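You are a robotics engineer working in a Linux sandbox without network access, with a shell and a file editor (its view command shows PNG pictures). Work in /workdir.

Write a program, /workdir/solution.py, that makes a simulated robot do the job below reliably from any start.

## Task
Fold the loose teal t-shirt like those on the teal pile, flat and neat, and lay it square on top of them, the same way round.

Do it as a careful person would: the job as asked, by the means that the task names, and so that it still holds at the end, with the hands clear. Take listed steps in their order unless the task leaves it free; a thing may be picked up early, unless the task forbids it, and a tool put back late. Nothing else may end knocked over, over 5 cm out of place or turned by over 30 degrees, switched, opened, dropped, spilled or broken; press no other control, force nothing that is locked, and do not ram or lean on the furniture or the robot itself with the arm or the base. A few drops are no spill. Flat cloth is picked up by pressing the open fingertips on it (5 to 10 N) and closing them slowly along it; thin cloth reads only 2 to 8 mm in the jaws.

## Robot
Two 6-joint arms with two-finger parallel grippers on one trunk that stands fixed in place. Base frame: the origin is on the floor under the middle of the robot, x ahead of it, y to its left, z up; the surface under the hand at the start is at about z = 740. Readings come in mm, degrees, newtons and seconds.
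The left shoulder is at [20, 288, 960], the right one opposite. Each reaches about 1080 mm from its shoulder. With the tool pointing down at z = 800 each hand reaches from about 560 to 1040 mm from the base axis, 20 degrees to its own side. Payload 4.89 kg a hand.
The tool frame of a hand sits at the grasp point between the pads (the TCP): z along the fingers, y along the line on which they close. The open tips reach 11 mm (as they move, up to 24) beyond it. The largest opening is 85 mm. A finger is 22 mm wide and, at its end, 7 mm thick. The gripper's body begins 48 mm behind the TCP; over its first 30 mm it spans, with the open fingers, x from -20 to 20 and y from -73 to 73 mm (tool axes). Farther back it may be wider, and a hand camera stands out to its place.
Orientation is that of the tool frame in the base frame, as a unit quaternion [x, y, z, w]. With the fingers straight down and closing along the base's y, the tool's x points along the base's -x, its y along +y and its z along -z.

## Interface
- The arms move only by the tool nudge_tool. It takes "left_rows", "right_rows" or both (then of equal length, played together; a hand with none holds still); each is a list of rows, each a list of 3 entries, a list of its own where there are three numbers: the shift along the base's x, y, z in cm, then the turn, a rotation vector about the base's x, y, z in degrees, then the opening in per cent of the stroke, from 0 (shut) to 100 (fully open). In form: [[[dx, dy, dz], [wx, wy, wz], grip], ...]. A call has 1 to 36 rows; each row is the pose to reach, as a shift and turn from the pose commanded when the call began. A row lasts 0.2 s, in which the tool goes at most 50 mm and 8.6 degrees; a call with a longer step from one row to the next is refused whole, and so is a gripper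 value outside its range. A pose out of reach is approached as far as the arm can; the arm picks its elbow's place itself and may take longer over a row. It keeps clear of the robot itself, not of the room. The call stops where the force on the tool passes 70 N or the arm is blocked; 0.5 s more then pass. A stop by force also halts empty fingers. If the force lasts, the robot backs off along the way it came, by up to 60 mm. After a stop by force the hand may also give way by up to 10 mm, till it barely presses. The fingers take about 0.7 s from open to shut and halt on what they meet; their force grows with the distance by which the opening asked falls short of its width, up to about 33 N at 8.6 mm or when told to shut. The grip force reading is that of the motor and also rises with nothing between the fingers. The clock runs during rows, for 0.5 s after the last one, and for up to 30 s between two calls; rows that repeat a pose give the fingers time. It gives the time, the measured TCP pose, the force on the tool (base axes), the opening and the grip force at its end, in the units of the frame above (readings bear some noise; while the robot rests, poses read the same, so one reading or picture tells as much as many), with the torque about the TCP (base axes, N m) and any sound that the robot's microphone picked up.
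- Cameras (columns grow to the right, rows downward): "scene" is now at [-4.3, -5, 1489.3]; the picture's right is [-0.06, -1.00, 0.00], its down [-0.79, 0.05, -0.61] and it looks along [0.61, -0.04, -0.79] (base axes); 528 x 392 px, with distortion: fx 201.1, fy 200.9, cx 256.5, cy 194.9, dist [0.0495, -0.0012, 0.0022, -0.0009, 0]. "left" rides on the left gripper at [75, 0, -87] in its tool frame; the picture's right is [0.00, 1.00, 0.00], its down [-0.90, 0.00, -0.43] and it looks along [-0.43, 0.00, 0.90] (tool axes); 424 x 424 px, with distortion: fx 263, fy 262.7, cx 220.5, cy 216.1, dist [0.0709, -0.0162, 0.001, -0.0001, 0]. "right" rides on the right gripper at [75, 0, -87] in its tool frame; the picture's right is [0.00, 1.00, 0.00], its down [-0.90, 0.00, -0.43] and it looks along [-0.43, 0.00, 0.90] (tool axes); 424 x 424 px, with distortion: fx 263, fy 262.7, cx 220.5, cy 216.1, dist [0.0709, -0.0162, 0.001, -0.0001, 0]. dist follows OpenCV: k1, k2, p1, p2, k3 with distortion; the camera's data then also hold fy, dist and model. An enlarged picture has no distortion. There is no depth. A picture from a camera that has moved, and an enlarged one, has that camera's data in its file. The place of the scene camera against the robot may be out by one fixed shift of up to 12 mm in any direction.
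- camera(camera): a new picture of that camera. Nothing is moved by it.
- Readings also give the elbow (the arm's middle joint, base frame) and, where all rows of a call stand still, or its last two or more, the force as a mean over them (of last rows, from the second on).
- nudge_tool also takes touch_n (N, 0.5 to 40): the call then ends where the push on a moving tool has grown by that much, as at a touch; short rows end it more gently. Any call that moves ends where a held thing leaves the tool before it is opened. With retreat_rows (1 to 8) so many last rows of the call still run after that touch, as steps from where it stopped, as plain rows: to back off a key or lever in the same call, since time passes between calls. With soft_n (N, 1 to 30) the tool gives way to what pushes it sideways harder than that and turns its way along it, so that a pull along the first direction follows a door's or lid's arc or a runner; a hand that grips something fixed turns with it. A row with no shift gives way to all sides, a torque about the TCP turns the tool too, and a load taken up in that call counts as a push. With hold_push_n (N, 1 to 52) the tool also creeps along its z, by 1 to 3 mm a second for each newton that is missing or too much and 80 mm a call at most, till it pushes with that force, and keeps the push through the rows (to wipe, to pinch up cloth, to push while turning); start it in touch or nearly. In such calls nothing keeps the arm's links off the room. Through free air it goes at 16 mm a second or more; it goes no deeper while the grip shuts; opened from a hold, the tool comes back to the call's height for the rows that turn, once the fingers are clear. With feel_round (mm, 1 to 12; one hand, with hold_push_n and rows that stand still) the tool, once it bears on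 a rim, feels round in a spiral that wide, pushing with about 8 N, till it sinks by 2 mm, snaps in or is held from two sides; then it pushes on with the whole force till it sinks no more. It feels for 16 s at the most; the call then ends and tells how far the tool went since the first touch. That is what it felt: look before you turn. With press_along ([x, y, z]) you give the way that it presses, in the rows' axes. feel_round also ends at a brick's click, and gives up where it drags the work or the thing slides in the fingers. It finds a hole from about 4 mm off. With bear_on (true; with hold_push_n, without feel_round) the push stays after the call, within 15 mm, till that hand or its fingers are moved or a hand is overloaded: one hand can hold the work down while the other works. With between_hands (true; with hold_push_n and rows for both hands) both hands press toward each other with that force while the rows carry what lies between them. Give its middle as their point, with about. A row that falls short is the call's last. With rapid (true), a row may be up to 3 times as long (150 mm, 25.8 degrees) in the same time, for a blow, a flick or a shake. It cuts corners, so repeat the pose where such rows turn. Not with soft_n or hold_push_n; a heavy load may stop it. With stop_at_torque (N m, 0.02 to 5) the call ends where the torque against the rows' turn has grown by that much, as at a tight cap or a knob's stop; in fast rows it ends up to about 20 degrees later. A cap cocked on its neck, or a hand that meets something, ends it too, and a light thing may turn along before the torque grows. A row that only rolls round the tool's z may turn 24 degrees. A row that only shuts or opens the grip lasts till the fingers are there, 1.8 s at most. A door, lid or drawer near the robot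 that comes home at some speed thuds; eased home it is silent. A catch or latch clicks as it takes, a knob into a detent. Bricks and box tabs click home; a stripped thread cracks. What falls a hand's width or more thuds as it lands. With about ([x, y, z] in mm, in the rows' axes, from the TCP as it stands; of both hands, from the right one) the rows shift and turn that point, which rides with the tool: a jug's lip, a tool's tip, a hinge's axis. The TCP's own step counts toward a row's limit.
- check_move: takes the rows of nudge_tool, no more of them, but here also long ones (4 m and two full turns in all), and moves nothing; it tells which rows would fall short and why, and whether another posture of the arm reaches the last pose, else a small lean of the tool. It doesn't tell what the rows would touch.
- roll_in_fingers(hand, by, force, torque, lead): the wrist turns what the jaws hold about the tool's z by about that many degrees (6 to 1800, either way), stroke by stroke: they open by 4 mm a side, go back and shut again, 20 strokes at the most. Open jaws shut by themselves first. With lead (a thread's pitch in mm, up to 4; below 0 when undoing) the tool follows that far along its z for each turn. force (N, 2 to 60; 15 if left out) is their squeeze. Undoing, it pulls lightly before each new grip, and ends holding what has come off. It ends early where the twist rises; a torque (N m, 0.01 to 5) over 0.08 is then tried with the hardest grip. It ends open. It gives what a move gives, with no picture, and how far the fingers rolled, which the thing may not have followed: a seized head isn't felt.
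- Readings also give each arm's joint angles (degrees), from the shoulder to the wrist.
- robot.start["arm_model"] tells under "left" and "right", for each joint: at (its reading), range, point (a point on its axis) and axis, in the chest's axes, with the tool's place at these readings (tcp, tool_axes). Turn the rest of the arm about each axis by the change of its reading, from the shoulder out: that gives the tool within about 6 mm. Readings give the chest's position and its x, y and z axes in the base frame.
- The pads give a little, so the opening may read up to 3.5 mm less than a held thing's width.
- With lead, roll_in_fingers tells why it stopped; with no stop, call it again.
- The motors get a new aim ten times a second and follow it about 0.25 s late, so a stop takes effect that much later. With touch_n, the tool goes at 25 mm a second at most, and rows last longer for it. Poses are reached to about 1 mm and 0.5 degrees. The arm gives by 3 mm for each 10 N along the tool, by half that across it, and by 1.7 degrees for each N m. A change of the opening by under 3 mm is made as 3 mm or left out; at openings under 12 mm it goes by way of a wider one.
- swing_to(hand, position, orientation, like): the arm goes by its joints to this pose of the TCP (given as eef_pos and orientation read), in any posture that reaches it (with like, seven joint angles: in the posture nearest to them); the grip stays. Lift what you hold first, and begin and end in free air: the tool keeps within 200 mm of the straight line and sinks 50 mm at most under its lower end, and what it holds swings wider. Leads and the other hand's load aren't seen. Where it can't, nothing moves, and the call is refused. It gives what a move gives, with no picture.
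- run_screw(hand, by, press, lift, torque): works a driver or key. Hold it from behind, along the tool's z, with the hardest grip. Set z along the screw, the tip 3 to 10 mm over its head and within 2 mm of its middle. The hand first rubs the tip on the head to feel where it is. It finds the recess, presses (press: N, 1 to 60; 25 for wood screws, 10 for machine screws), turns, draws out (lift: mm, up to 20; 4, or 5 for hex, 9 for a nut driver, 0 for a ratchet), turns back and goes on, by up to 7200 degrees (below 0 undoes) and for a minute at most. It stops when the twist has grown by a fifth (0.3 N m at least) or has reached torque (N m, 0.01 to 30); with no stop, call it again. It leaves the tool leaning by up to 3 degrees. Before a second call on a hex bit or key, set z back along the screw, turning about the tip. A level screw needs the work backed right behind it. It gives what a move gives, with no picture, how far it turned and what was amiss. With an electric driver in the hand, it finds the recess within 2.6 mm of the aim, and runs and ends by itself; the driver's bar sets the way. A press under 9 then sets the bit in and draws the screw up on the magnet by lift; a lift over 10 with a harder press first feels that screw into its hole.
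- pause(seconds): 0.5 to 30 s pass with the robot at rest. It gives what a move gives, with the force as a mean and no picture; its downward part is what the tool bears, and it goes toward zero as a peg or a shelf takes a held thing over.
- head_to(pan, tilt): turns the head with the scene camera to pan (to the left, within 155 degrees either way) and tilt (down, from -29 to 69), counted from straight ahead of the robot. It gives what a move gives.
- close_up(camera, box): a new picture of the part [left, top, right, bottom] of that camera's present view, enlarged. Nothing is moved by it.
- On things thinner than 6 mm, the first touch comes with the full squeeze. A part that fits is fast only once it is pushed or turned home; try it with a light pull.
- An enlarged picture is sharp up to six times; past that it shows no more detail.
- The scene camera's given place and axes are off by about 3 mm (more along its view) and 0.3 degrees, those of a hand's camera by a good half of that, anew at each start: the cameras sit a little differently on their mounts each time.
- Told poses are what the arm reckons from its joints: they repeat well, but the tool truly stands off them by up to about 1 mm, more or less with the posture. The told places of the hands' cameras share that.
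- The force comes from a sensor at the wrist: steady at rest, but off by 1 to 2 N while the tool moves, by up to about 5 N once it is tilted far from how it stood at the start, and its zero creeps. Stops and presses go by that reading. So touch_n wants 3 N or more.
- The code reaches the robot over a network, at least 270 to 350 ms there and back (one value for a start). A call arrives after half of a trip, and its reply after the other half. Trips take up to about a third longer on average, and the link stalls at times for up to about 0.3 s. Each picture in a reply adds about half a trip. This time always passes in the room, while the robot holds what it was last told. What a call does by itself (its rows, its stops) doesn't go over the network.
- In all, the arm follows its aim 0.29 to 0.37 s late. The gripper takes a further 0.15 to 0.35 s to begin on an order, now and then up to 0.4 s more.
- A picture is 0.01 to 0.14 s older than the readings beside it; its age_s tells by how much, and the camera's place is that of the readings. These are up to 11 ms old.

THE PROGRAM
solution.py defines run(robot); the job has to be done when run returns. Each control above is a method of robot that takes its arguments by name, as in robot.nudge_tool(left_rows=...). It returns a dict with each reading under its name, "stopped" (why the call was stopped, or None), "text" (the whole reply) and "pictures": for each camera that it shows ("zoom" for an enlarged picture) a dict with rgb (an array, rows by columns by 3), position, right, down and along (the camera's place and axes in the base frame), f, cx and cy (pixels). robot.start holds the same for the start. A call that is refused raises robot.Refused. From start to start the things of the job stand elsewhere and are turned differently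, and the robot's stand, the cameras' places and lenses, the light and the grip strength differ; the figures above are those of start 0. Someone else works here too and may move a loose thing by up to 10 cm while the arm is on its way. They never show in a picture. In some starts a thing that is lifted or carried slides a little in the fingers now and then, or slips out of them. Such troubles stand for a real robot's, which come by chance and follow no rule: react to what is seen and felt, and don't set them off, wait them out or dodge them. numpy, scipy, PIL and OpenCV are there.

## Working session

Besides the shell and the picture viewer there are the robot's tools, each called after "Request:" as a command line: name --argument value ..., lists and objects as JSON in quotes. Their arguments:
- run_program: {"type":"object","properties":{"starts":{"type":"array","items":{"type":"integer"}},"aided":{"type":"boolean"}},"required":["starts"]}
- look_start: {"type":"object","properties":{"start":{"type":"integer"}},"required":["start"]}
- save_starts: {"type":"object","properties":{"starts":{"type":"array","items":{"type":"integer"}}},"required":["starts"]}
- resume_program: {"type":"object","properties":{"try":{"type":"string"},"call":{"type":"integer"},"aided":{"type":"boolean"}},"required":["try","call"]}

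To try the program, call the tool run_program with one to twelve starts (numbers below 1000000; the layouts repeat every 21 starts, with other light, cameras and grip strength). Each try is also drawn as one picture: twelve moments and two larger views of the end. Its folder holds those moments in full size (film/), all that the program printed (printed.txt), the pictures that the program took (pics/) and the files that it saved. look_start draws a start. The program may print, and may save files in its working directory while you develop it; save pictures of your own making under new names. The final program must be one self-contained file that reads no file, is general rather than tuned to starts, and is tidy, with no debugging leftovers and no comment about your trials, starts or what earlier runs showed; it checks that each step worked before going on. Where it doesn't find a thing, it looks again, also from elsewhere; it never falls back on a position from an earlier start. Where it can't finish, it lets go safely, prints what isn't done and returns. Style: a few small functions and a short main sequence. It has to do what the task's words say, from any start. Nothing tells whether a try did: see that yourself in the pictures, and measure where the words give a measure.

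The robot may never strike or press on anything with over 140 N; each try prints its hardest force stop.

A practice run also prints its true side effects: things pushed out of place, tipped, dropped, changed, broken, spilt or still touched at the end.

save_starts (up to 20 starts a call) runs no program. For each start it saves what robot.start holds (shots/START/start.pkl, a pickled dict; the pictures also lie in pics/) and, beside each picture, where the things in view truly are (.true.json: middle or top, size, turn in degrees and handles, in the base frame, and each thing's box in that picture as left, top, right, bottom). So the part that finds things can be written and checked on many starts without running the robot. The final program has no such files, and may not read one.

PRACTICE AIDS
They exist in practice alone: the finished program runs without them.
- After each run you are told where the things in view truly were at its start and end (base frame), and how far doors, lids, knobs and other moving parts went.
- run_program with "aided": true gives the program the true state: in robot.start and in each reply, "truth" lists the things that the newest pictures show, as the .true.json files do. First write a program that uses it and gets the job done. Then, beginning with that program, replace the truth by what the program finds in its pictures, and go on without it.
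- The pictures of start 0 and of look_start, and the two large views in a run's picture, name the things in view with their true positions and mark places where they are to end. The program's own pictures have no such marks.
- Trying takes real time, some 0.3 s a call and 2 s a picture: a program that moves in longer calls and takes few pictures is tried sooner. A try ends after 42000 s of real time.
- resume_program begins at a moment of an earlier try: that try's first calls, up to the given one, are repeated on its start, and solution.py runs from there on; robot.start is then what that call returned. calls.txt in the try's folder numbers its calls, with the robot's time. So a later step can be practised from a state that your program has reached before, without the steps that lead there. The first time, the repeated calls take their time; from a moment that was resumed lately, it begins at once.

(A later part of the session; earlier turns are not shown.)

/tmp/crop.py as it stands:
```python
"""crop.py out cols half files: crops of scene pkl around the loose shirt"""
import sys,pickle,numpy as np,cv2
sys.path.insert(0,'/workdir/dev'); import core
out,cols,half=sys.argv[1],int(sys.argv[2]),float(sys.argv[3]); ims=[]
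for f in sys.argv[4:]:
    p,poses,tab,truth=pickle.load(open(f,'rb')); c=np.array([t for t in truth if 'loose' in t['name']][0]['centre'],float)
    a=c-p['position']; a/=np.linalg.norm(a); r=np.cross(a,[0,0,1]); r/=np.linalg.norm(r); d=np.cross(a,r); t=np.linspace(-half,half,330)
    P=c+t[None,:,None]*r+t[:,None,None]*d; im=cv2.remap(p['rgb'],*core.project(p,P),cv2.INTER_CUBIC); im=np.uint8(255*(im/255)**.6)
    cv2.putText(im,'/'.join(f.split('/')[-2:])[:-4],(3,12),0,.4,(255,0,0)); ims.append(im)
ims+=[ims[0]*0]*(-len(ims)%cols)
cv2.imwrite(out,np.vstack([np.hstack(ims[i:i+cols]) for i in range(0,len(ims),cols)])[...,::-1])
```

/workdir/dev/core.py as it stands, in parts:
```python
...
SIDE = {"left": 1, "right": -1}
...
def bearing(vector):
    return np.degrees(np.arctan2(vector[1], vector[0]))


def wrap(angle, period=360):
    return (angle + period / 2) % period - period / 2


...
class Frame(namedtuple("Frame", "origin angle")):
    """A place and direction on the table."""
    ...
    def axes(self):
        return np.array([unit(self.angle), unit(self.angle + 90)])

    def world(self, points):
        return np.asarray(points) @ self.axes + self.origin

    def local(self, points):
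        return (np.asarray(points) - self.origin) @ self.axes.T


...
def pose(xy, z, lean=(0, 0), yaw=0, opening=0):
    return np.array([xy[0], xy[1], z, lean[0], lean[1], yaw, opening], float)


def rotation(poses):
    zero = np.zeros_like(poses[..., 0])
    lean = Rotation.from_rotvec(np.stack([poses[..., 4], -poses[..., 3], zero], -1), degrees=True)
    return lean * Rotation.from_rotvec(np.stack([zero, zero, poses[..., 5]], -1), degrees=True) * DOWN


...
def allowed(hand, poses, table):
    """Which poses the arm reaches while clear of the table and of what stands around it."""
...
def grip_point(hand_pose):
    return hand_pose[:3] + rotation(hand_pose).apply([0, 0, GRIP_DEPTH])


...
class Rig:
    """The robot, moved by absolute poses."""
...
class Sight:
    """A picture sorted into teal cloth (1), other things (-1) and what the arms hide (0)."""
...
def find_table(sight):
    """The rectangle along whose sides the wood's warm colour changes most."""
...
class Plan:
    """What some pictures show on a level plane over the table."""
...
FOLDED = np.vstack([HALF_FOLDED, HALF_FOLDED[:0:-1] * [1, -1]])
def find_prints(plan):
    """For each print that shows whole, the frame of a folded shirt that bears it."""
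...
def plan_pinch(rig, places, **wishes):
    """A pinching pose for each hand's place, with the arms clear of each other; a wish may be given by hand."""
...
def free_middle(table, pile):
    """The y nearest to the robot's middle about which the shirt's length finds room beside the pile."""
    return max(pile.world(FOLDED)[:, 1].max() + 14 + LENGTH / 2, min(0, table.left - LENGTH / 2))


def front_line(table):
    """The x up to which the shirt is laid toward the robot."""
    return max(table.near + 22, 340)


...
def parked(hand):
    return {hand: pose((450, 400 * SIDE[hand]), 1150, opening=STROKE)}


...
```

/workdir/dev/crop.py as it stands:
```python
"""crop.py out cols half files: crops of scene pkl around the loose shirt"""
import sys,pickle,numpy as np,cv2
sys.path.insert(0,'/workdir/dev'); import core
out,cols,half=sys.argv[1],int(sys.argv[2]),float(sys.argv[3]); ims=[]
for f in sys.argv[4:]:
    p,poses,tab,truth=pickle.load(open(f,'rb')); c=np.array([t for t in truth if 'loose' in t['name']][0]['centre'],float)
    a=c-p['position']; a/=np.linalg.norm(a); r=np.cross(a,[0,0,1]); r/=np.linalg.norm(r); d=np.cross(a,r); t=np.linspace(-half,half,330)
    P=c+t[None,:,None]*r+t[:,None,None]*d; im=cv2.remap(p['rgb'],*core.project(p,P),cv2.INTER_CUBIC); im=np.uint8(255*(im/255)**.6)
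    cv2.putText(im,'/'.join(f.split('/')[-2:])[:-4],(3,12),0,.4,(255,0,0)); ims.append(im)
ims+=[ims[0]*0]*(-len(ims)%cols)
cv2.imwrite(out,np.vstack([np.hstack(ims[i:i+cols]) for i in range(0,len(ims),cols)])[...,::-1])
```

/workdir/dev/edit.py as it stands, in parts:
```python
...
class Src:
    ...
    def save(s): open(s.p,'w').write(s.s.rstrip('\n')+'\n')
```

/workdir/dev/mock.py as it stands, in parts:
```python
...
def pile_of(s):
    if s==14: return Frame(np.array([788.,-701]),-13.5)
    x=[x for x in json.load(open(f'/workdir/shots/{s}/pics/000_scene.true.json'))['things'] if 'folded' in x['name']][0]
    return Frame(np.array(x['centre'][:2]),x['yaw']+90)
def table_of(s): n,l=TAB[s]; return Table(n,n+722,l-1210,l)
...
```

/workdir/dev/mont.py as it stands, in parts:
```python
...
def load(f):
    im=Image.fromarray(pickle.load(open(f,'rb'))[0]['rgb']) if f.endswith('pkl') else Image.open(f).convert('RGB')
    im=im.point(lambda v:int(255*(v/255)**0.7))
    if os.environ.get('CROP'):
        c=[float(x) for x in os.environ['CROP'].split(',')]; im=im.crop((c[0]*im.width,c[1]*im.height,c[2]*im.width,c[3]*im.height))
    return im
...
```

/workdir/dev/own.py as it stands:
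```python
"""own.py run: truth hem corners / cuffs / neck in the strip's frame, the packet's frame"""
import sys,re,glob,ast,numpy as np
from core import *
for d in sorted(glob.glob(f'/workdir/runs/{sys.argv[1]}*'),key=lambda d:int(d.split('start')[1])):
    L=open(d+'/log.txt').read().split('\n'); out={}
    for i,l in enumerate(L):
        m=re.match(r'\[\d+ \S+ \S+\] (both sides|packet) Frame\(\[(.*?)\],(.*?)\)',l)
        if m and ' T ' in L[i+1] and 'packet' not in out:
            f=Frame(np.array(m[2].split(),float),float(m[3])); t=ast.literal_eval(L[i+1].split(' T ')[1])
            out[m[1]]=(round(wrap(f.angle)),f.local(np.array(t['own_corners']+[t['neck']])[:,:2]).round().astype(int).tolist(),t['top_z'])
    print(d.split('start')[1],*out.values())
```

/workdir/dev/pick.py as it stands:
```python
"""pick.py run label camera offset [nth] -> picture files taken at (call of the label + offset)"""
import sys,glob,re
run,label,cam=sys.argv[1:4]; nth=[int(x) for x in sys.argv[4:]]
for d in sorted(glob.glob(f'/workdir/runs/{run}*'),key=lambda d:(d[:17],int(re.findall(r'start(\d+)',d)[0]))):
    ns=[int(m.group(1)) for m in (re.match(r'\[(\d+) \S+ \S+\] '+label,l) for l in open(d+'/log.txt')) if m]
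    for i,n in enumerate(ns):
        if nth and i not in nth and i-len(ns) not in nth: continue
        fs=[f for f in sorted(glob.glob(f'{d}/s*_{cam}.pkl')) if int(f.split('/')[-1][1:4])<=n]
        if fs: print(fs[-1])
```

View /tmp/a.png

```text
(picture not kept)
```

```bash
cd /workdir/dev
cat mock.py m.sh; python - <<'EOF'
import json,glob,pickle,numpy as np
from core import *
for n in range(21):
    fs=glob.glob(f'../shots/{n}/pics/*scene*.true.json') or glob.glob(f'shots/{n}/pics/*scene*.true.json')
    if not fs: print(n,'none'); continue
    T=json.load(open(fs[0])); T=T if isinstance(T,list) else T['things']
    st=pickle.load(open(fs[0].split('/pics')[0]+'/start.pkl','rb'))
    class R: start=st
    rig=Rig(R); tab=find_table(Sight(st['pictures']['scene'],rig.poses))
    t=[t for t in T if 'folded' in t['name']][-1]; pile=Frame(np.array(t['centre'][:2]),t['yaw']+90)
    m=free_middle(tab,pile)
    print(n,tuple(int(v) for v in tab),pile.origin.round(),round(pile.angle),'front',front_line(tab),'mid',round(m),'hem y',round(m+350),'pile left',pile.world(FOLDED)[:,1].max().round(),'right gap',(pile.world(FOLDED)[:,1].min()-tab.right).round())
EOF
```

```text
"""kinematic mock with crude synthetic pictures; the scene is chosen by the calling function"""
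import inspect as insp, sys, os, pickle, json, numpy as np, cv2
import core, devrun
from core import *
TAB={0:(185,450),1:(380,270),2:(280,565),3:(290,520),4:(232,462),5:(236,472),6:(195,515),7:(228,420),8:(470,475),9:(485,360),10:(335,305),11:(183,382),12:(232,412),13:(425,522),14:(432,225),15:(230,530),16:(432,503),17:(280,160),18:(230,612),19:(280,573)}
def pile_of(s):
    if s==14: return Frame(np.array([788.,-701]),-13.5)
    x=[x for x in json.load(open(f'/workdir/shots/{s}/pics/000_scene.true.json'))['things'] if 'folded' in x['name']][0]
    return Frame(np.array(x['centre'][:2]),x['yaw']+90)
def table_of(s): n,l=TAB[s]; return Table(n,n+722,l-1210,l)
def why(h,P,table):
    reached,middles,radii=arm_shape(h,P); x,y,z=np.moveaxis(middles,-1,0); out=[]
    over=(x+radii>table.near)&(radii>22)&(radii<60)
    if not reached.all(): out.append('reach'+str(P[~reached][0].round().astype(int).tolist()))
    g=least_gap(middles[:,:12],radii[:12],middles[:,32:],radii[32:]).min()
    if g<=25: out.append(f'self{g:.0f}')
    if (over&(z-radii<TABLE_Z+18)).any(): out.append('table')
    if (over&(y+radii>table.left+110)&(z-radii<np.where(x>table.near+380,1060,810))).any(): out.append('toy')
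    if (y-radii<table.right+7).any(): out.append(f'wall{(y-radii).min()-table.right:.0f}')
    if (x+radii>table.far-10).any(): out.append(f'far{table.far-(x+radii).max():.0f}')
    if ((np.hypot(x+30,y)<radii+110)|((x-radii<205)&(z-radii<790))).any(): out.append('body')
    return '('+','.join(out)+')'
class Mock:
    class Refused(Exception): pass
    def __init__(m,s,face):
        m.start=pickle.load(open(f'/workdir/shots/{s}/start.pkl','rb')); m.r={k:v for k,v in m.start.items() if k!='pictures'}
        m.pile=pile_of(s); m.face=face; m.hem=('left','right')[face]; m.r['stopped']=None; m.gap=(999,''); m.table=table_of(s); m.bad=set(); m.strip=False; m.r['text']='clock'
        t=json.load(open(f'/workdir/shots/{s}/pics/000_scene.true.json'))['things'][0]; m.centre=np.array(t['centre'][:2]); m.h1=np.array(t['own_corners'][0][:2])
        m.heap=np.array(json.load(open(f'/workdir/shots/{s}/pics/000_scene.true.json'))['things'][0]['corners'])[:,:2]
    def head_to(m,**k): m.r['clock']+=2; return dict(m.r)
    def pause(m,seconds): m.r['clock']+=seconds+.8; return dict(m.r)
    def nudge_tool(m,**k):
        for h in SIDE:
            rows=k.get(h+'_rows')
            if not rows: continue
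            assert len(rows)<=36
            P=np.array([[0,0,0]]+[r[0] for r in rows])*10; R=Rotation.from_rotvec([[0,0,0]]+[r[1] for r in rows],degrees=True)
            f=3 if k.get('rapid') else 1
            assert np.linalg.norm(np.diff(P,axis=0),axis=1).max()<=50*f and np.degrees((R[1:]*R[:-1].inv()).magnitude()).max()<=8.6*f,'row too long'
            if k.get('touch_n')==3.5: P*=.5
            m.r[h+'_eef_pos']=list(m.r[h+'_eef_pos']+P[-1]); m.r[h+'_orientation']=list((R[-1]*Rotation.from_quat(m.r[h+'_orientation'])).as_quat())
            m.r[h+'_gripper_width']=round(max(4.2,rows[-1][2]*.85),1); n=len(rows)
        m.r['clock']+=n*.2+.9
        st={f.function:f.frame.f_locals for f in insp.stack(0)}; who=[f for f in st if f not in('nudge_tool','call','play','send','feel','<genexpr>','move','look','pinch','pinch_places','shut','let_go')][0]
        B={h:np.array([r.get(h,st['send']['self'].poses[h]) for r in st['send']['rows']]) for h in SIDE}
        g=least_gap(*arm_shape('left',B['left'])[1:],*arm_shape('right',B['right'])[1:]).min(); m.gap=min(m.gap,(round(g),who))
        for h in SIDE:
            if h+'_rows' in k and not allowed(h,B[h],m.table._replace(far=m.table.far+5,right=m.table.right-5)).all(): m.bad.add(h[0]+':'+who+why(h,B[h],m.table))
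        m.strip|=who=='turn_over'
        if who=='slide_pile' and 'move' in st and st['move']['speed']==110:
            L=st['slide_pile']; m.pile=Frame(m.pile.origin+L['distance']*m.pile.axes[L['axis']],m.pile.angle); print('push',L['axis'],round(L['distance']),end=' ')
        return dict(m.r)
    def camera(m,camera):
        m.r['clock']+=.7
        p=dict(m.start['pictures'][camera])
        if camera!='scene':
            R=Rotation.from_quat(m.r[camera+'_orientation']); p['position']=m.r[camera+'_eef_pos']+R.apply([75,0,-87])
            p['right'],p['down'],p['along']=R.apply([[0,1,0],[-.902,0,-.432],[-.432,0,.902]])
        else:
            a=np.radians(36); p['right'],p['down'],p['along']=np.array([[0,-1,0],[-np.sin(a),0,-np.cos(a)],[np.cos(a),0,-np.sin(a)]])
        im=np.zeros_like(p['rgb']); im[:]=(120,88,60)
        def poly(P,z=None,c=(35,75,80)):
            P=np.array(P,float)
            if z is not None: P=np.c_[P,np.full(len(P),z)]
            P=np.vstack([np.linspace(a,b,30) for a,b in zip(P,np.roll(P,-1,0))]); P=P[(P-p['position'])@p['along']>30]
            if len(P)>2: cv2.fillPoly(im,[np.int32(np.stack(project(p,P),-1))],c)
        def packet(fr,z):
            poly(fr.world(FOLDED),z); poly(fr.world(box(-85,30,185)),z,(220,215,190)); poly(fr.world(box(-50,20,150)),z,(200,100,40))
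        packet(m.pile,PILE_Z)
        st={f.function:f.frame.f_locals for f in insp.stack()}
        pos={h:np.array(m.r[h+'_eef_pos']) for h in SIDE}
        if 'take_lowest' in st:
            t=pos[st['take_lowest']['holder']]
            for a in range(0,180,20):
                u=np.r_[unit(a),0]*70; poly([t,t+u-[0,0,600],t-[0,0,700],t-u-[0,0,600]])
        elif 'hem_hand_of' in st:
            a,b=pos[m.hem],pos[OTHER[m.hem]]
            poly([a+(b-a)*f-[0,0,d] for f,d in [(0,0),(.33,320),(.28,350),(.33,490),(.75,390),(.9,280),(1,0)]])
        elif 'take_shoulder' in st:
            L=st['take_shoulder']; sd=L['side']; c=np.array([L['x']-15,L['y']-190*sd]); f=Frame(Frame(c,138*sd).world(-CUFF*[1,-sd]),138*sd); poly(f.world(OUTLINE),744)
        elif 'look_at_shirt' in st and m.strip:
            poly(st['look_at_shirt']['frame'].world(np.clip(OUTLINE,[0,-128],[999,128])),745)
        elif 'look_at_shirt' in st:
            f=st['look_at_shirt']['frame']; far=np.sign(f.axes[1,0])
            poly(f.world(np.c_[OUTLINE[:,0],far*np.maximum(OUTLINE[:,1],-128)]),745)
            if m.face: poly(f.world(box(150,220,150)),745,(200,100,40))
            m.face^=camera=='right'
        elif 'take_packet' in st: poly(st['take_packet']['fold'].world(box(0,300,270)),750)
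        elif 'look_at_pile' in st or 'look_at_stack' in st: pass
        else:
            poly(m.centre+np.array([unit(a)*105 for a in range(0,360,20)]),748); u=m.h1-m.centre; poly([m.h1,m.centre+u[::-1]*[.4,-.4],m.centre-u[::-1]*[.4,-.4]],748)
        p['rgb']=im
        return {'pictures':{camera:p}}
    def extra(m,st,poly,packet): return False
if __name__=='__main__':
    for k in ('HOLD','SLACK','PAT','END_INSET'):
        if k in os.environ: setattr(core,k,eval(os.environ[k]))
    for s in (map(int,sys.argv[1:]) if sys.argv[1:] else range(20)):
        for face in eval(os.environ.get('FACES','[0]')):
            out=f'/tmp/mock/{s}_{face}'; os.makedirs(out,exist_ok=True); m=Mock(s,face)
            spy=devrun.hook(m,out,quiet=True); print(s,face,end=' '); devrun.guarded(spy,core.run); print(round(spy.clock),m.gap,*[b for b in m.bad if '()' not in b])
(python mock.py 0 1 2 3 4 5 6 7 8 9 > /tmp/m1.txt 2>&1 &  python mock.py 10 11 12 13 14 15 16 17 18 19 > /tmp/m2.txt 2>&1; wait); cat /tmp/m1.txt /tmp/m2.txt
0 (190, 900, -760, 450) [ 553. -488.] 15 front 340 mid 47 hem y 397 pile left -317.0 right gap 92.0
1 (380, 1090, -940, 270) [ 665. -604.] -11 front 402 mid -70 hem y 280 pile left -434.0 right gap 173.0
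2 (275, 1005, -645, 565) [ 558. -253.] -7 front 340 mid 270 hem y 620 pile left -94.0 right gap 237.0
3 (290, 1010, -700, 510) [ 620. -354.] 16 front 340 mid 183 hem y 533 pile left -181.0 right gap 164.0
4 (230, 950, -735, 465) [ 525. -431.] 20 front 340 mid 113 hem y 463 pile left -251.0 right gap 113.0
5 (235, 955, -740, 470) [ 597. -519.] -7 front 340 mid 4 hem y 354 pile left -360.0 right gap 66.0
6 (190, 910, -705, 515) [ 438. -435.] 4 front 340 mid 77 hem y 427 pile left -287.0 right gap 120.0
7 (220, 950, -800, 420) [ 535. -421.] -13 front 340 mid 118 hem y 468 pile left -246.0 right gap 212.0
8 (475, 1185, -725, 475) [ 761. -492.] 13 front 497 mid 39 hem y 389 pile left -325.0 right gap 58.0
9 (490, 1200, -840, 360) [ 827. -475.] -7 front 512 mid 48 hem y 398 pile left -316.0 right gap 210.0
10 (330, 1060, -910, 300) [ 672. -642.] 5 front 352 mid -50 hem y 300 pile left -492.0 right gap 115.0
11 (180, 910, -840, 380) [ 574. -560.] 8 front 340 mid 0 hem y 350 pile left -403.0 right gap 118.0
12 (225, 955, -800, 420) [ 552. -450.] -1 front 340 mid 55 hem y 405 pile left -309.0 right gap 209.0
13 (425, 1155, -685, 525) [ 719. -366.] 7 front 447 mid 153 hem y 503 pile left -211.0 right gap 160.0Traceback (most recent call last):
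  File "<stdin>", line 10, in <module>
IndexError: list index out of range
```

```bash
cd /workdir/dev; cat > t6.py <<'EOF'
import numpy as np, mock, core
from core import *
class R: pass
for s in range(20):
    tab,pile=mock.table_of(s),mock.pile_of(s); rig=R(); rig.table=tab; rig.poses={**parked('left'),**parked('right')}
    m,f=free_middle(tab,pile),front_line(tab); out=[]
    for y,kw in ((m+330,dict(slack=90)),(m-300,dict(slack=0))):
        for order in (1,-1):
            try:
                P=plan_pinch(rig,{h:np.array([f+130-order*sd*95,y]) for h,sd in SIDE.items()},yaw=90,opening=60,**kw)
                out.append('/'.join(f'{np.hypot(*p[3:5]):.0f},{p[5]:.0f}' for p in P.values()))
            except Trouble: out.append('-')
    lay=[]
    for shift in (0,100,200):
      r=[]
      for along,z in ((-165,1110),(120,805)):
        best=None
        for fwd in range(-30,60,10):
            for side in range(0,75,6):
                p=pose(pile.world([along-shift,95]),z,fwd*pile.axes[0]-side*pile.axes[1],pile.angle-90)[None]; p[:,:3]-=rotation(p).apply([0,0,18])
                if allowed('left',p,tab)[0]: best=(fwd,side); break
            if best: break
        r.append(best)
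      lay.append(r)
    print(s,pile.origin.round(),'room',round(pile.world(FOLDED)[:,0].min()-tab.near),'hem y',round(m+350),out,lay)
EOF
python t6.py
```

```text
0 [ 542. -496.] room 144 hem y 394 ['0,-90/12,90', '12,80/30,-50', '36,90/0,90', '0,-90/0,-90'] [[None, (-30, 30)], [None, (-30, 24)], [None, (-30, 12)]]
1 [ 649. -605.] room 71 hem y 273 ['0,90/0,-90', '12,80/12,-90', '30,-90/0,90', '24,90/0,-90'] [[(-10, 66), None], [(-30, 54), None], [None, (20, 42)]]
2 [ 541. -251.] room 73 hem y 613 ['-', '-', '0,-90/18,90', '12,90/0,90'] [[(-30, 0), (-30, 24)], [(-30, 0), (-30, 0)], [(-30, 0), (-30, 0)]]
3 [ 609. -361.] room 105 hem y 531 ['0,-90/48,-110', '6,-90/42,-60', '0,-90/24,-90', '0,-90/6,-90'] [[(-30, 12), (-30, 18)], [(-30, 36), (-30, 6)], [(0, 48), (-30, 0)]]
4 [ 515. -434.] room 65 hem y 463 ['0,-90/30,90', '24,90/30,-40', '18,-90/6,-90', '0,-90/0,-90'] [[None, (-30, 12)], [None, (-30, 6)], [None, (-30, 0)]]
5 [ 581. -515.] room 155 hem y 352 ['0,90/6,-90', '6,-90/30,-60', '42,90/0,-90', '0,90/0,90'] [[(-30, 42), (30, 42)], [(-30, 54), (-10, 48)], [(10, 42), (-30, 42)]]
6 [ 424. -448.] room 35 hem y 421 ['0,-90/18,-90', '6,-90/36,-60', '30,-90/0,90', '0,-90/0,90'] [[(-10, 42), (-30, 18)], [(-20, 36), (-30, 6)], [(-30, 36), (-30, 24)]]
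7 [ 520. -423.] room 92 hem y 458 ['0,90/24,80', '6,-90/36,-60', '18,-90/6,-90', '0,-90/0,-90'] [[(-30, 24), (-20, 60)], [(-30, 30), (-30, 36)], [(-30, 18), (-30, 12)]]
8 [ 749. -502.] room 70 hem y 383 ['0,90/36,80', '24,80/6,-90', '0,-90/30,90', '18,-90/0,-90'] [[(-30, 54), None], [(-30, 48), (10, 54)], [None, (-20, 54)]]
9 [ 811. -473.] room 136 hem y 394 ['0,90/36,60', '18,80/12,90', '0,-90/30,90', '18,-90/0,-90'] [[(-10, 60), None], [(-30, 54), None], [(-30, 36), (10, 48)]]
10 [ 658. -656.] room 127 hem y 305 ['0,90/0,90', '6,-90/24,-70', '42,90/0,-90', '12,90/0,90'] [[None, None], [None, None], [None, None]]
11 [ 561. -574.] room 176 hem y 350 ['0,90/6,-90', '6,-90/30,-60', '42,90/0,-90', '0,-90/0,-90'] [[(-30, 72), (0, 60)], [None, (-20, 48)], [None, (-30, 36)]]
12 [ 535. -456.] room 119 hem y 401 ['0,90/12,90', '18,90/30,-50', '30,-90/0,-90', '0,90/0,90'] [[(-30, 24), (-30, 54)], [(-10, 48), (-30, 30)], [(-20, 36), (-30, 12)]]
13 [ 706. -382.] room 81 hem y 493 ['-', '12,-90/24,90', '0,-90/24,-90', '0,-90/6,-90'] [[(-30, 30), (-10, 48)], [(-30, 18), (-30, 42)], [(-30, 36), (-30, 24)]]
14 [ 788. -701.] room 150 hem y 225 ['6,-90/0,-90', '24,80/0,-90', '12,90/24,-90', '-'] [[None, None], [None, None], [(0, 60), None]]
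15 [ 600. -364.] room 166 hem y 522 ['0,90/42,70', '18,90/36,-50', '6,90/12,-90', '0,90/6,90'] [[(-30, 24), (0, 42)], [(-30, 6), (-30, 54)], [(-30, 12), (-30, 18)]]
16 [ 706. -456.] room 67 hem y 427 ['0,90/36,70', '18,80/12,-90', '0,-90/30,90', '0,-90/6,-90'] [[(-30, 42), (10, 48)], [(-30, 30), (-30, 60)], [None, (-30, 36)]]
17 [ 531. -759.] room 47 hem y 160 ['6,90/0,-90', '12,80/6,-90', '-', '48,90/0,-90'] [[None, None], [None, None], [None, None]]
18 [ 489. -365.] room 67 hem y 502 ['0,90/36,80', '12,-90/36,-50', '6,90/18,90', '0,90/6,-90'] [[(-30, 18), (-30, 18)], [(-30, 18), (-30, 0)], [(-30, 12), (-30, 0)]]
19 [ 545. -379.] room 79 hem y 482 ['0,-90/30,80', '24,-90/30,-40', '12,90/12,-90', '0,-90/6,90'] [[(-30, 12), (-30, 48)], [(-30, 24), (-30, 24)], [(-30, 18), (-30, 0)]]
```

```bash
cd /workdir/dev; grep -n "def turn_over" -A22 core_v8.py | cut -c1-170; grep -n "def fold_in_half" -A18 core_v8.py | cut -c1-170; sed -n 40,56p ../runs/009_start172/calls.txt | cut -c1-120; awk '/\] both sides/{n++} n>=2{print} /\] packet/{exit}' ../runs/009_start172/log.txt | cut -c1-250; grep -h "table" ../runs/009_start172/log.txt | head -1;  for d in ../runs/009_*; do awk '/\] strip/{f=1;n=0} f{n++; if(n==3)print}' $d/log.txt | cut -c1-150; done
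```

```text
790:def turn_over(rig, line, short, height):
791-    """Carry the pinched cloth over a fold line, whose frame points to the hands, and let it go."""
792-    middles, ends = {}, {}
793-    landings = {hand: line.world(line.local(grip_point(start)[:2]) * [-1, 1] + [short, 0]) for hand, start in rig.poses.items()}
794-    for hand in sorted(SIDE, key=lambda h: -np.linalg.norm(landings[h] - shoulder(h)[:2])):
795-        start = rig.poses[hand]
796-        wanted = pose(landings[hand], TABLE_Z + height, 30 * unit(line.angle), start[5])
797-        ends[hand] = rig.fitted(hand, wanted, ends.get(OTHER[hand]), GRIP_DEPTH)
798-        middles[hand] = (start + ends[hand]) / 2 + [0, 0, 0.55 * line.local(start[:2])[0], 0, 0, 0, 0]
799-    rig.move(raised(rig.poses, 12), middles, raised(ends, 15), ends, speed=170)
800-    trace("flap", shoot=["scene"], rig=rig, truth=True)
801-    return let_go(rig, SIDE)
802-
803-
804-def lay_face_down(rig, holds, middle, pile):
805-    """Lay the shirt out, turning it over till it lies flat on its face; gives what is seen and its frame."""
806-    for _ in range(4):
807-        frame = lay_out(rig, holds, middle)
808-        far = np.sign(frame.axes[1, 0])
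809-        plan = look_at_shirt(rig, frame, pile, [let_go(rig, SIDE)], 40)
810-        outline = np.c_[OUTLINE[:, 0], far * np.maximum(OUTLINE[:, 1], -FOLD)]
811-        edge = plan.edge()
812-        frame = plan.fit(outline, frame, edge=edge[far * frame.local(edge)[:, 1] > -90])
850:def fold_in_half(rig, plan, frame):
851-    """Carry the strip's right end over to the left; gives the fold's frame, which points to the open end."""
852-    line = Frame(frame.world([CROSS_FOLD, 0]), frame.angle + 180 * ((frame.axes[0, 1] > 0) != HEM_OVER))
853-    end = np.mean([ends_of_line(plan, line, across)[1] for across in (-110, 110)]) - 20
854-    corners = line.world([[end, across] for across in sides_at(plan, line, end - 30) + [END_INSET, -END_INSET]])
855-    places = min((dict(zip(SIDE, order)) for order in (corners, corners[::-1])),
856-                 key=lambda places: max(np.linalg.norm(p - way * line.axes[0] - shoulder(hand)[:2])
857-                                        for hand, p in places.items() for way in (0, 2 * end)))
858-    pinch_places(rig, places, line.angle + 90, 50, TABLE_Z + 4, slack=90)
859-    return Frame(line.origin, line.angle + 180), turn_over(rig, line, 45, 32)
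860-
861-
862-# ---------------------------------------------------------------- stacking
863-
864-def parked(hand):
865-    return {hand: pose((450, 400 * SIDE[hand]), 1150, opening=STROKE)}
866-
867-
868-def look_at_pile(rig, near, first=(), z=PILE_Z):
40 101.1 s camera
41 106.6 s nudge_tool
42 110.4 s nudge_tool
43 112.2 s nudge_tool
44 114.5 s nudge_tool
45 117.0 s nudge_tool
46 123.2 s nudge_tool
47 130.7 s nudge_tool
48 131.0 s camera
49 133.1 s nudge_tool
50 138.9 s nudge_tool
51 140.1 s nudge_tool
52 140.5 s camera
53 143.0 s nudge_tool
54 143.4 s camera
55 150.2 s nudge_tool
56 156.4 s nudge_tool
[40 100s 4210] both sides Frame([ 468. -258.],88.7) [0. 0.]
[40 100s 4210]     T {'centre': [467, 93, 748], 'corners': [[356, 429, 746], [360, -207, 742], [589, -211, 757], [603, 438, 750]], 'top_z': 775.0, 'own_corners': [[430, 454, 742], [523, 421, 751], [377, -79, 755], [497, -34, 758]], 'lies_open': 0.49,
[40 100s 4210] strip [[-125.0, -130.0, -126.0, -128.0, -129.0, -129.0, -127.0], [125.0, 132.0, 140.0, 144.0, 144.0, 136.0, 126.0]]
[41 107s 4270]   . l[559, -190, 764, 0, 0, -1] w60.0 F[0.1, -0.7, 0.6] r[378, -186, 765, 6, 0, -2] w59.2 F[-0.5, 0.0, 1.8]
[42 110s 4506]   . l[559, -190, 769, 0, 0, -1] w5.5 F[-0.5, 0.6, 7.9] r[379, -186, 769, 6, 0, -2] w1.6 F[-0.1, 1.4, 6.8]
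[43 112s 4621]   . l[558, -190, 763, 0, 0, -1] w60.0 F[0.9, -0.9, 1.7] r[378, -187, 766, 6, 0, -1] w60.0 F[-0.1, -0.3, 1.0]
[44 114s 4696]   . l[559, -190, 822, 0, 0, -1] w60.0 F[0.2, 0.4, -0.3] r[379, -186, 823, 6, 0, -1] w60.0 F[-0.6, -0.6, 0.2]
[45 117s 4768]   . l[558, -191, 764, 0, 0, -1] w60.0 F[0.1, 0.2, 0.9] r[378, -186, 764, 6, 0, -1] w60.4 F[0.4, -0.4, 1.9]
[46 123s 5224]   . l[559, -191, 768, 0, 0, -1] w6.5 F[0.6, 1.9, 9.8] r[378, -186, 769, 6, 0, -1] w6.5 F[0.2, 2.0, 8.9]
[47 131s 5627]   . l[574, 399, 779, -10, -45, -2] w4.3 F[1.3, 2.2, 3.7] r[398, 388, 787, -19, 1, -1] w5.2 F[1.1, 1.2, 2.2]
[48 131s 5653] flap
[48 131s 5653]     T {'centre': [466, 278, 755], 'corners': [[325, 132, 749], [602, 133, 756], [601, 413, 747], [334, 397, 742]], 'top_z': 795.0, 'own_corners': [[416, 428, 746], [520, 394, 746], [547, 315, 749], [446, 303, 759]], 'lies_open': 0.24, 
[49 133s 5780]   . l[574, 399, 778, -10, -46, -2] w27.6 F[1.6, 2.2, 2.6] r[398, 387, 786, -16, 6, -1] w28.3 F[-0.7, -0.1, -0.4]
[50 139s 5907]   . l[450, 400, 1151, 0, 0, 0] w85.2 F[0.7, 1.3, -0.4] r[449, -434, 1200, 1, 0, 0] w85.2 F[-0.8, -0.6, 0.1]
[51 140s 5910]   . l[450, 400, 1150, 0, 0, 0] w85.2 F[0.1, 0.9, -0.4] r[449, -434, 1200, 1, 0, 0] w85.2 F[-0.6, -0.2, 0.2]
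[52 140s 5911] pile Frame([ 516. -436.],21.3) Frame([ 516. -436.],21.7) 0.83
[52 140s 5911] goal Frame([ 516. -436.],21.7) [0. 0.]
[53 143s 5916]   . l[430, 259, 1150, 2, 0, 0] w85.2 F[1.0, 0.4, 0.4] r[451, -400, 1150, 0, 0, 0] w85.2 F[-0.2, -0.6, 0.2]
[54 143s 5917] packet Frame([472. 120.],449.8) [0. 0.] [[0.0, -3.0, 2.0], [345.0, 345.0, 344.0]] [[-136.0, -138.0, -133.0], [149.0, 142.0, 135.0]]
[0 0s 0] table (74.700226, Table(near=240, far=960, right=-750, left=460))
[42 113s 4561]   . l[552, -252, 768, 0, 0, -1] w8.0 F[-0.8, 1.6, 7.1] r[374, -246, 769, 6, 0, -2] w5.2 F[-0.1, -0.4, 7.6]
[42 114s 4806]   . l[555, -39, 769, -12, 1, -2] w7.1 F[-0.7, 1.0, 8.0] r[378, -31, 768, 0, 0, -3] w6.1 F[-0.2, 1.0, 8.2]
[50 118s 4355]   . l[564, -115, 768, 0, 0, -1] w6.4 F[0.9, 1.4, 7.7] r[384, -111, 769, 6, 0, -1] w1.9 F[0.6, -0.4, 7.1]
[42 110s 4506]   . l[559, -190, 769, 0, 0, -1] w5.5 F[-0.5, 0.6, 7.9] r[379, -186, 769, 6, 0, -2] w1.6 F[-0.1, 1.4, 6.8]
[42 113s 4775]   . l[556, -228, 768, 0, 0, -2] w6.1 F[-0.6, 0.9, 7.1] r[376, -221, 768, 6, 0, -2] w3.6 F[-0.1, 1.3, 7.7]
[42 110s 4687]   . l[705, -255, 769, 12, 0, -1] w6.1 F[-0.5, 0.6, 6.3] r[539, -251, 770, 24, 0, -2] w8.2 F[0.7, 0.3, 5.9]
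[42 109s 4619]   . l[385, -333, 770, -24, 1, -4] w6.1 F[0.4, 1.5, 6.8] r[555, -343, 768, -42, 3, -4] w5.8 F[-0.8, -1.8, 7.3]
[42 116s 5022]   . l[542, -272, 768, 0, 0, -4] w6.8 F[-0.3, 1.8, 7.2] r[367, -258, 769, 6, 0, -4] w6.8 F[-0.6, -0.3, 7.6]
[42 113s 4523]   . l[510, -416, 769, 8, -9, -50] w6.1 F[3.1, 0.1, 6.0] r[696, -420, 768, -12, 0, 0] w6.4 F[-1.7, 0.3, 7.1]
[45 115s 4562]   . l[384, -469, 770, -20, -22, 49] w4.8 F[0.4, 0.5, 6.9] r[553, -481, 769, -30, 1, -2] w4.1 F[-0.2, 0.3, 6.8]
[42 111s 4518]   . l[564, -166, 768, 0, 0, -1] w3.7 F[-0.5, 1.4, 6.7] r[382, -163, 768, 6, 0, -1] w1.7 F[0.4, 1.3, 7.9]
[42 111s 4384]   . l[560, -80, 768, -12, 1, -2] w4.5 F[-0.7, 0.3, 7.8] r[381, -71, 769, 0, 0, -2] w5.6 F[1.0, 1.0, 7.9]
```

```bash
cd /workdir/dev; for d in ../runs/009_* ../runs/008_*; do echo -n "${d: -3} "; awk '/\] packet/{f=1} f&&/  \. l/{last2=last; last=$0} f&&/\] over/{print last2; exit}' $d/log.txt | sed -e 's/F\[[^]]*\]//g' | cut -c1-150; echo; done | grep -v '^$'; python crop.py /tmp/a.png 4 75 $(python pick.py 009 over scene)
```

```text
168 [52 144s 5616]   . l[395, 69, 771, 36, -1, -2] w4.0  r[539, 70, 772, 0, 0, 179] w8.8 
170 [52 146s 6005]   . l[417, 302, 771, 12, -1, -3] w4.1  r[532, 295, 771, 0, 0, 177] w8.2 
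171 
172 [60 164s 6716]   . l[400, 134, 769, 36, -1, -1] w3.6  r[524, 133, 771, 0, 0, 179] w6.0 
174 [52 146s 5918]   . l[397, 91, 770, 36, -2, -2] w4.0  r[541, 88, 771, 0, 0, 178] w7.2 
177 [64 172s 5681]   . l[547, 77, 773, 36, -1, -1] w6.1  r[692, 72, 773, 0, 0, 179] w6.8 
178 [59 157s 5620]   . l[412, -20, 771, 30, -2, -3] w4.5  r[534, -20, 772, 0, 1, 177] w7.0 
180 [53 157s 6532]   . l[714, -362, 1151, 15, -62, -89] w4.5  r[720, -534, 1160, 0, 0, 91] w7.2 
182 [64 182s 5730]   . l[522, -66, 772, 30, 0, 0] w4.8  r[664, -76, 772, 0, 0, 180] w6.7 
185 [62 168s 5839]   . l[400, -146, 770, 0, 0, -2] w4.8  r[540, -151, 773, -24, 1, 178] w6.7 
187 [56 151s 6126]   . l[412, 161, 769, 37, 0, -1] w5.1  r[516, 159, 772, 1, 0, 179] w6.1 
188 [52 140s 5368]   . l[404, 281, 772, 12, -1, -3] w4.9  r[539, 268, 772, 0, 0, 179] w6.6 
147 [53 144s 6608]   . l[363, 74, 1152, 36, -1, -2] w7.2  r[576, 65, 1155, 0, 0, -2] w8.0 
148 [65 176s 7370]   . l[434, -68, 1153, 30, -1, -12] w6.0  r[650, -78, 1154, 0, 0, -2] w7.2 
149 [53 139s 6987]   . l[361, 286, 1155, 6, 0, 8] w7.3  r[603, 272, 1151, 23, 8, -2] w6.7 
150 
153 [53 141s 6965]   . l[358, 96, 1153, 30, -1, -2] w7.1  r[581, 87, 1155, 0, 0, -2] w8.1 
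154 [53 150s 7380]   . l[345, 118, 1152, 38, -2, -2] w7.1  r[605, 106, 1155, -8, 5, -3] w7.1 
155 [60 154s 6669]   . l[551, 60, 1151, 36, -3, -4] w7.1  r[725, 46, 1153, 12, -1, -4] w6.3 
156 [91 230s 10765]   . l[547, 80, 1151, 36, -2, -3] w5.3  r[771, 66, 1152, 17, 6, -3] w7.7 
159 [53 141s 6669]   . l[372, 54, 1152, 36, 0, -1] w6.0  r[608, 47, 1156, 0, 0, -1] w7.5 
161 
165 [53 141s 6835]   . l[371, 176, 1154, 20, 0, -2] w6.1  r[589, 166, 1153, -3, 6, -2] w7.2 
167 [54 137s 6431]   . l[400, 248, 1155, 24, -1, -2] w6.5  r[618, 238, 1152, 17, 5, -2] w7.2 
```

View /tmp/a.png

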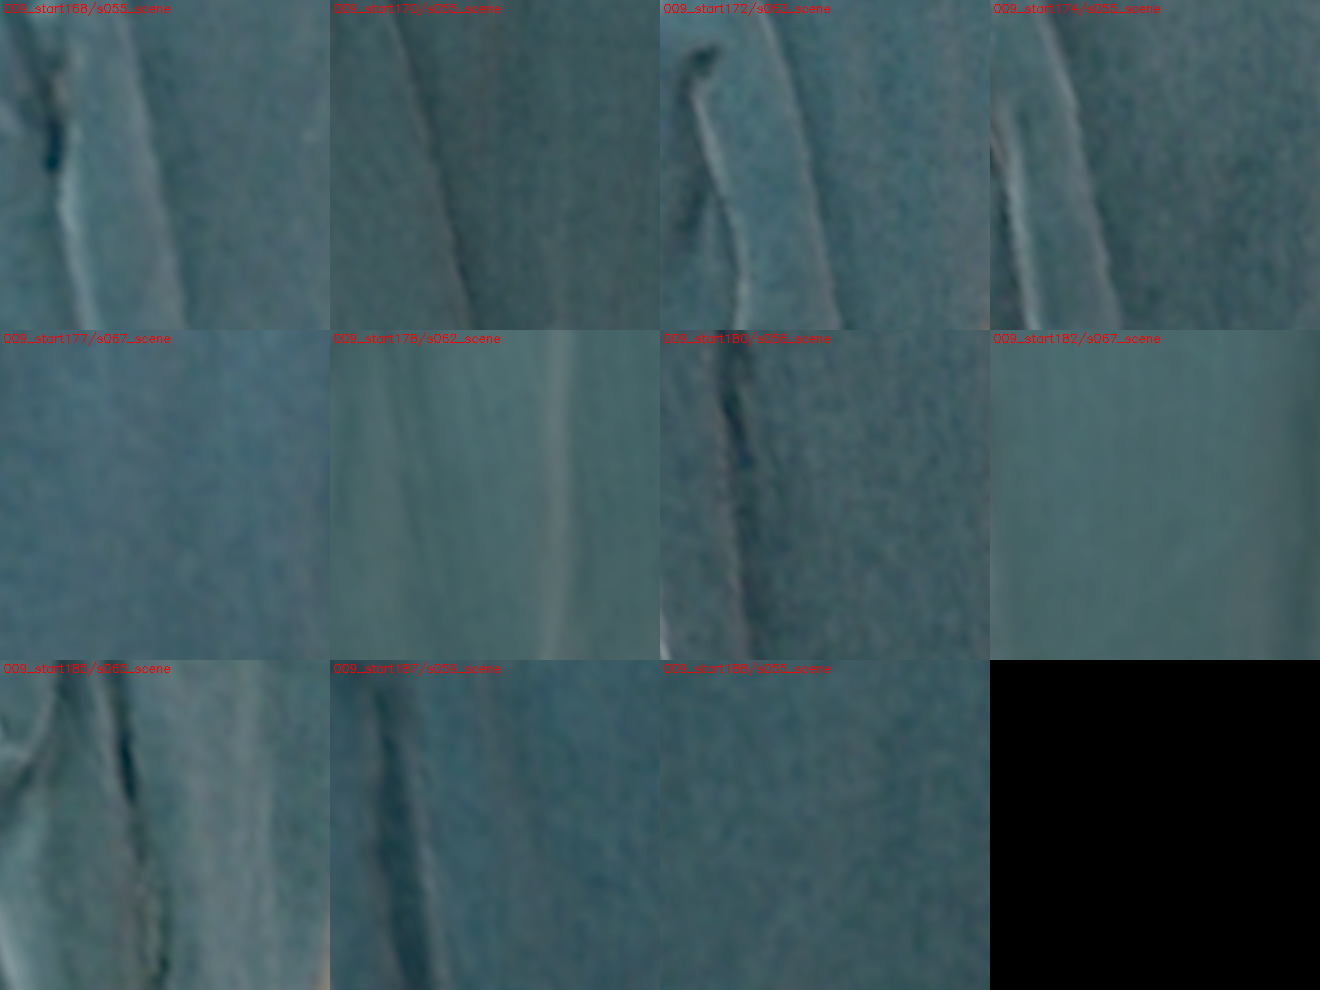

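```bash
cd /workdir/dev; cat > skew.py <<'EOF'
"""skew.py runs: print against the line of the fold pinch, before and after"""
import sys,re,glob,pickle,subprocess,numpy as np
from core import *
for run in sys.argv[1:]:
  for f in subprocess.run(['python','pick.py',run,'packet','left','0'],capture_output=True,text=True).stdout.split():
    p,poses,tab,truth=pickle.load(open(f,'rb')); d=f.rsplit('/',1)[0]; T=open(d+'/log.txt').read(); T=T[T.index('] packet'):]
    m=re.search(r'Frame\(\[(.*?)\],(.*?)\)',T); fold=Frame(np.array(m[1].split(),float),float(m[2]))
    m=re.search(r'l(\[.*?\]) w(\d\.\d|1\d\.\d) .*?r(\[.*?\]) w(\S+)',T); L,R=(grip_point(np.array(eval(m[i])+[0.]))[:2] for i in (1,3))
    pr=find_prints(Plan([Sight(p,poses)],tab,772)); s=re.search(r'stacked \[\(array\(\[(.*?)\]\), (.*?)\)',T)
    if pr and s: print(d[-3:],'print in fold frame',fold.local(pr[0].origin).round(),round(wrap(pr[0].angle-fold.angle),1),'| vs hands',round(wrap(pr[0].angle-bearing(L-R)+90),1),'holds',fold.local([L,R]).round().tolist(),m[2],m[4],'| after',s[1],s[2][:4])
EOF
python skew.py 008 009; tail -12 ../runs/009_start171/log.txt | cut -c1-200; grep -n "pile" ../runs/009_start171/log.txt | cut -c1-200; ls ../runs/009_start171/*right.pkl | tail -4
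```

```text
147 print in fold frame [161.  -4.] 8.4 | vs hands 6.7 holds [[17.0, 98.0], [23.0, -100.0]] 7.2 8.4 | after -24.9,  -8.7 7.84
148 print in fold frame [137.  -3.] 3.3 | vs hands 2.5 holds [[17.0, 99.0], [19.0, -105.0]] 6.0 7.2 | after -35.3,  -7.8 3.00
149 print in fold frame [156.  -8.] 6.8 | vs hands 4.2 holds [[15.0, 110.0], [26.0, -133.0]] 8.4 7.6 | after -21.5,  -2.1 3.46
153 print in fold frame [147.  13.] -2.2 | vs hands 0.2 holds [[26.0, 114.0], [17.0, -98.0]] 7.8 8.4 | after -40.7,   5.  3.72
155 print in fold frame [157.  -4.] -0.1 | vs hands 1.4 holds [[23.0, 84.0], [18.0, -82.0]] 7.6 6.7 | after -31. , -13.4 0.48
165 print in fold frame [152.  -6.] 5.1 | vs hands 5.3 holds [[21.0, 93.0], [20.0, -114.0]] 6.8 7.6 | after -32.2,  -3.6 9.95
172 print in fold frame [186.  -4.] -0.7 | vs hands 0.5 holds [[14.0, 61.0], [12.0, -52.0]] 3.6 7.6 | after -11.1,  -6.5 15.1
180 print in fold frame [191.  18.] 5.2 | vs hands 3.5 holds [[13.0, 79.0], [17.0, -74.0]] 4.8 8.0 | after  4.4, 25.2 11.5
[63 150s 5695]   . l[450, 401, 1150, 0, 0, 0] w85.1 F[0.6, 0.6, -0.6] r[608, -308, 1200, 1, 0, 0] w82.9 F[-0.6, 0.3, -0.5]
[64 150s 5697] END Traceback (most recent call last):
  File "/workdir/dev/devrun.py", line 56, in guarded
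    try: f(spy); spy.say('END ok')
         ~^^^^^
  File "/workdir/dev/core.py", line 1084, in run
    pile = home = look_at_pile(rig, home.origin)
                  ~~~~~~~~~~~~^^^^^^^^^^^^^^^^^^
  File "/workdir/dev/core.py", line 914, in look_at_pile
    raise Trouble("the pile is not in sight")
core.Trouble: the pile is not in sight

5:[9 8s 30] pile Frame([ 620. -361.],16.9) Frame([ 618. -357.],18.0) 0.59
74:    pile = home = look_at_pile(rig, home.origin)
76:  File "/workdir/dev/core.py", line 914, in look_at_pile
77:    raise Trouble("the pile is not in sight")
78:core.Trouble: the pile is not in sight
../runs/009_start171/s048_right.pkl
../runs/009_start171/s060_right.pkl
../runs/009_start171/s062_right.pkl
../runs/009_start171/s064_right.pkl
```

```bash
cd /workdir/dev; cat > segv.py <<'EOF'
"""segv.py out cols pkl...: picture beside its classes"""
import sys,pickle,numpy as np,geo
from core import *
ims=[]
for f in sys.argv[3:]:
    p,poses,tab,truth=pickle.load(open(f,'rb')); s=Sight(p,poses); c=np.zeros_like(p['rgb']); c[s.cloth<0]=60; c[s.cloth>0]=(0,120,120); c[s.orange>0]=(255,128,0); c[s.cream>0]=255
    ims.append(np.vstack([p['rgb'],c]))
n=int(sys.argv[2]); ims+=[ims[0]*0]*(-len(ims)%n); geo.save(sys.argv[1],np.vstack([np.hstack(ims[i:i+n]) for i in range(0,len(ims),n)]))
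EOF
python segv.py /tmp/a.png 3 ../runs/009_start171/s009_right.pkl ../runs/009_start171/s060_right.pkl ../runs/009_start188/s050_left.pkl
```

```text
(no output)
```

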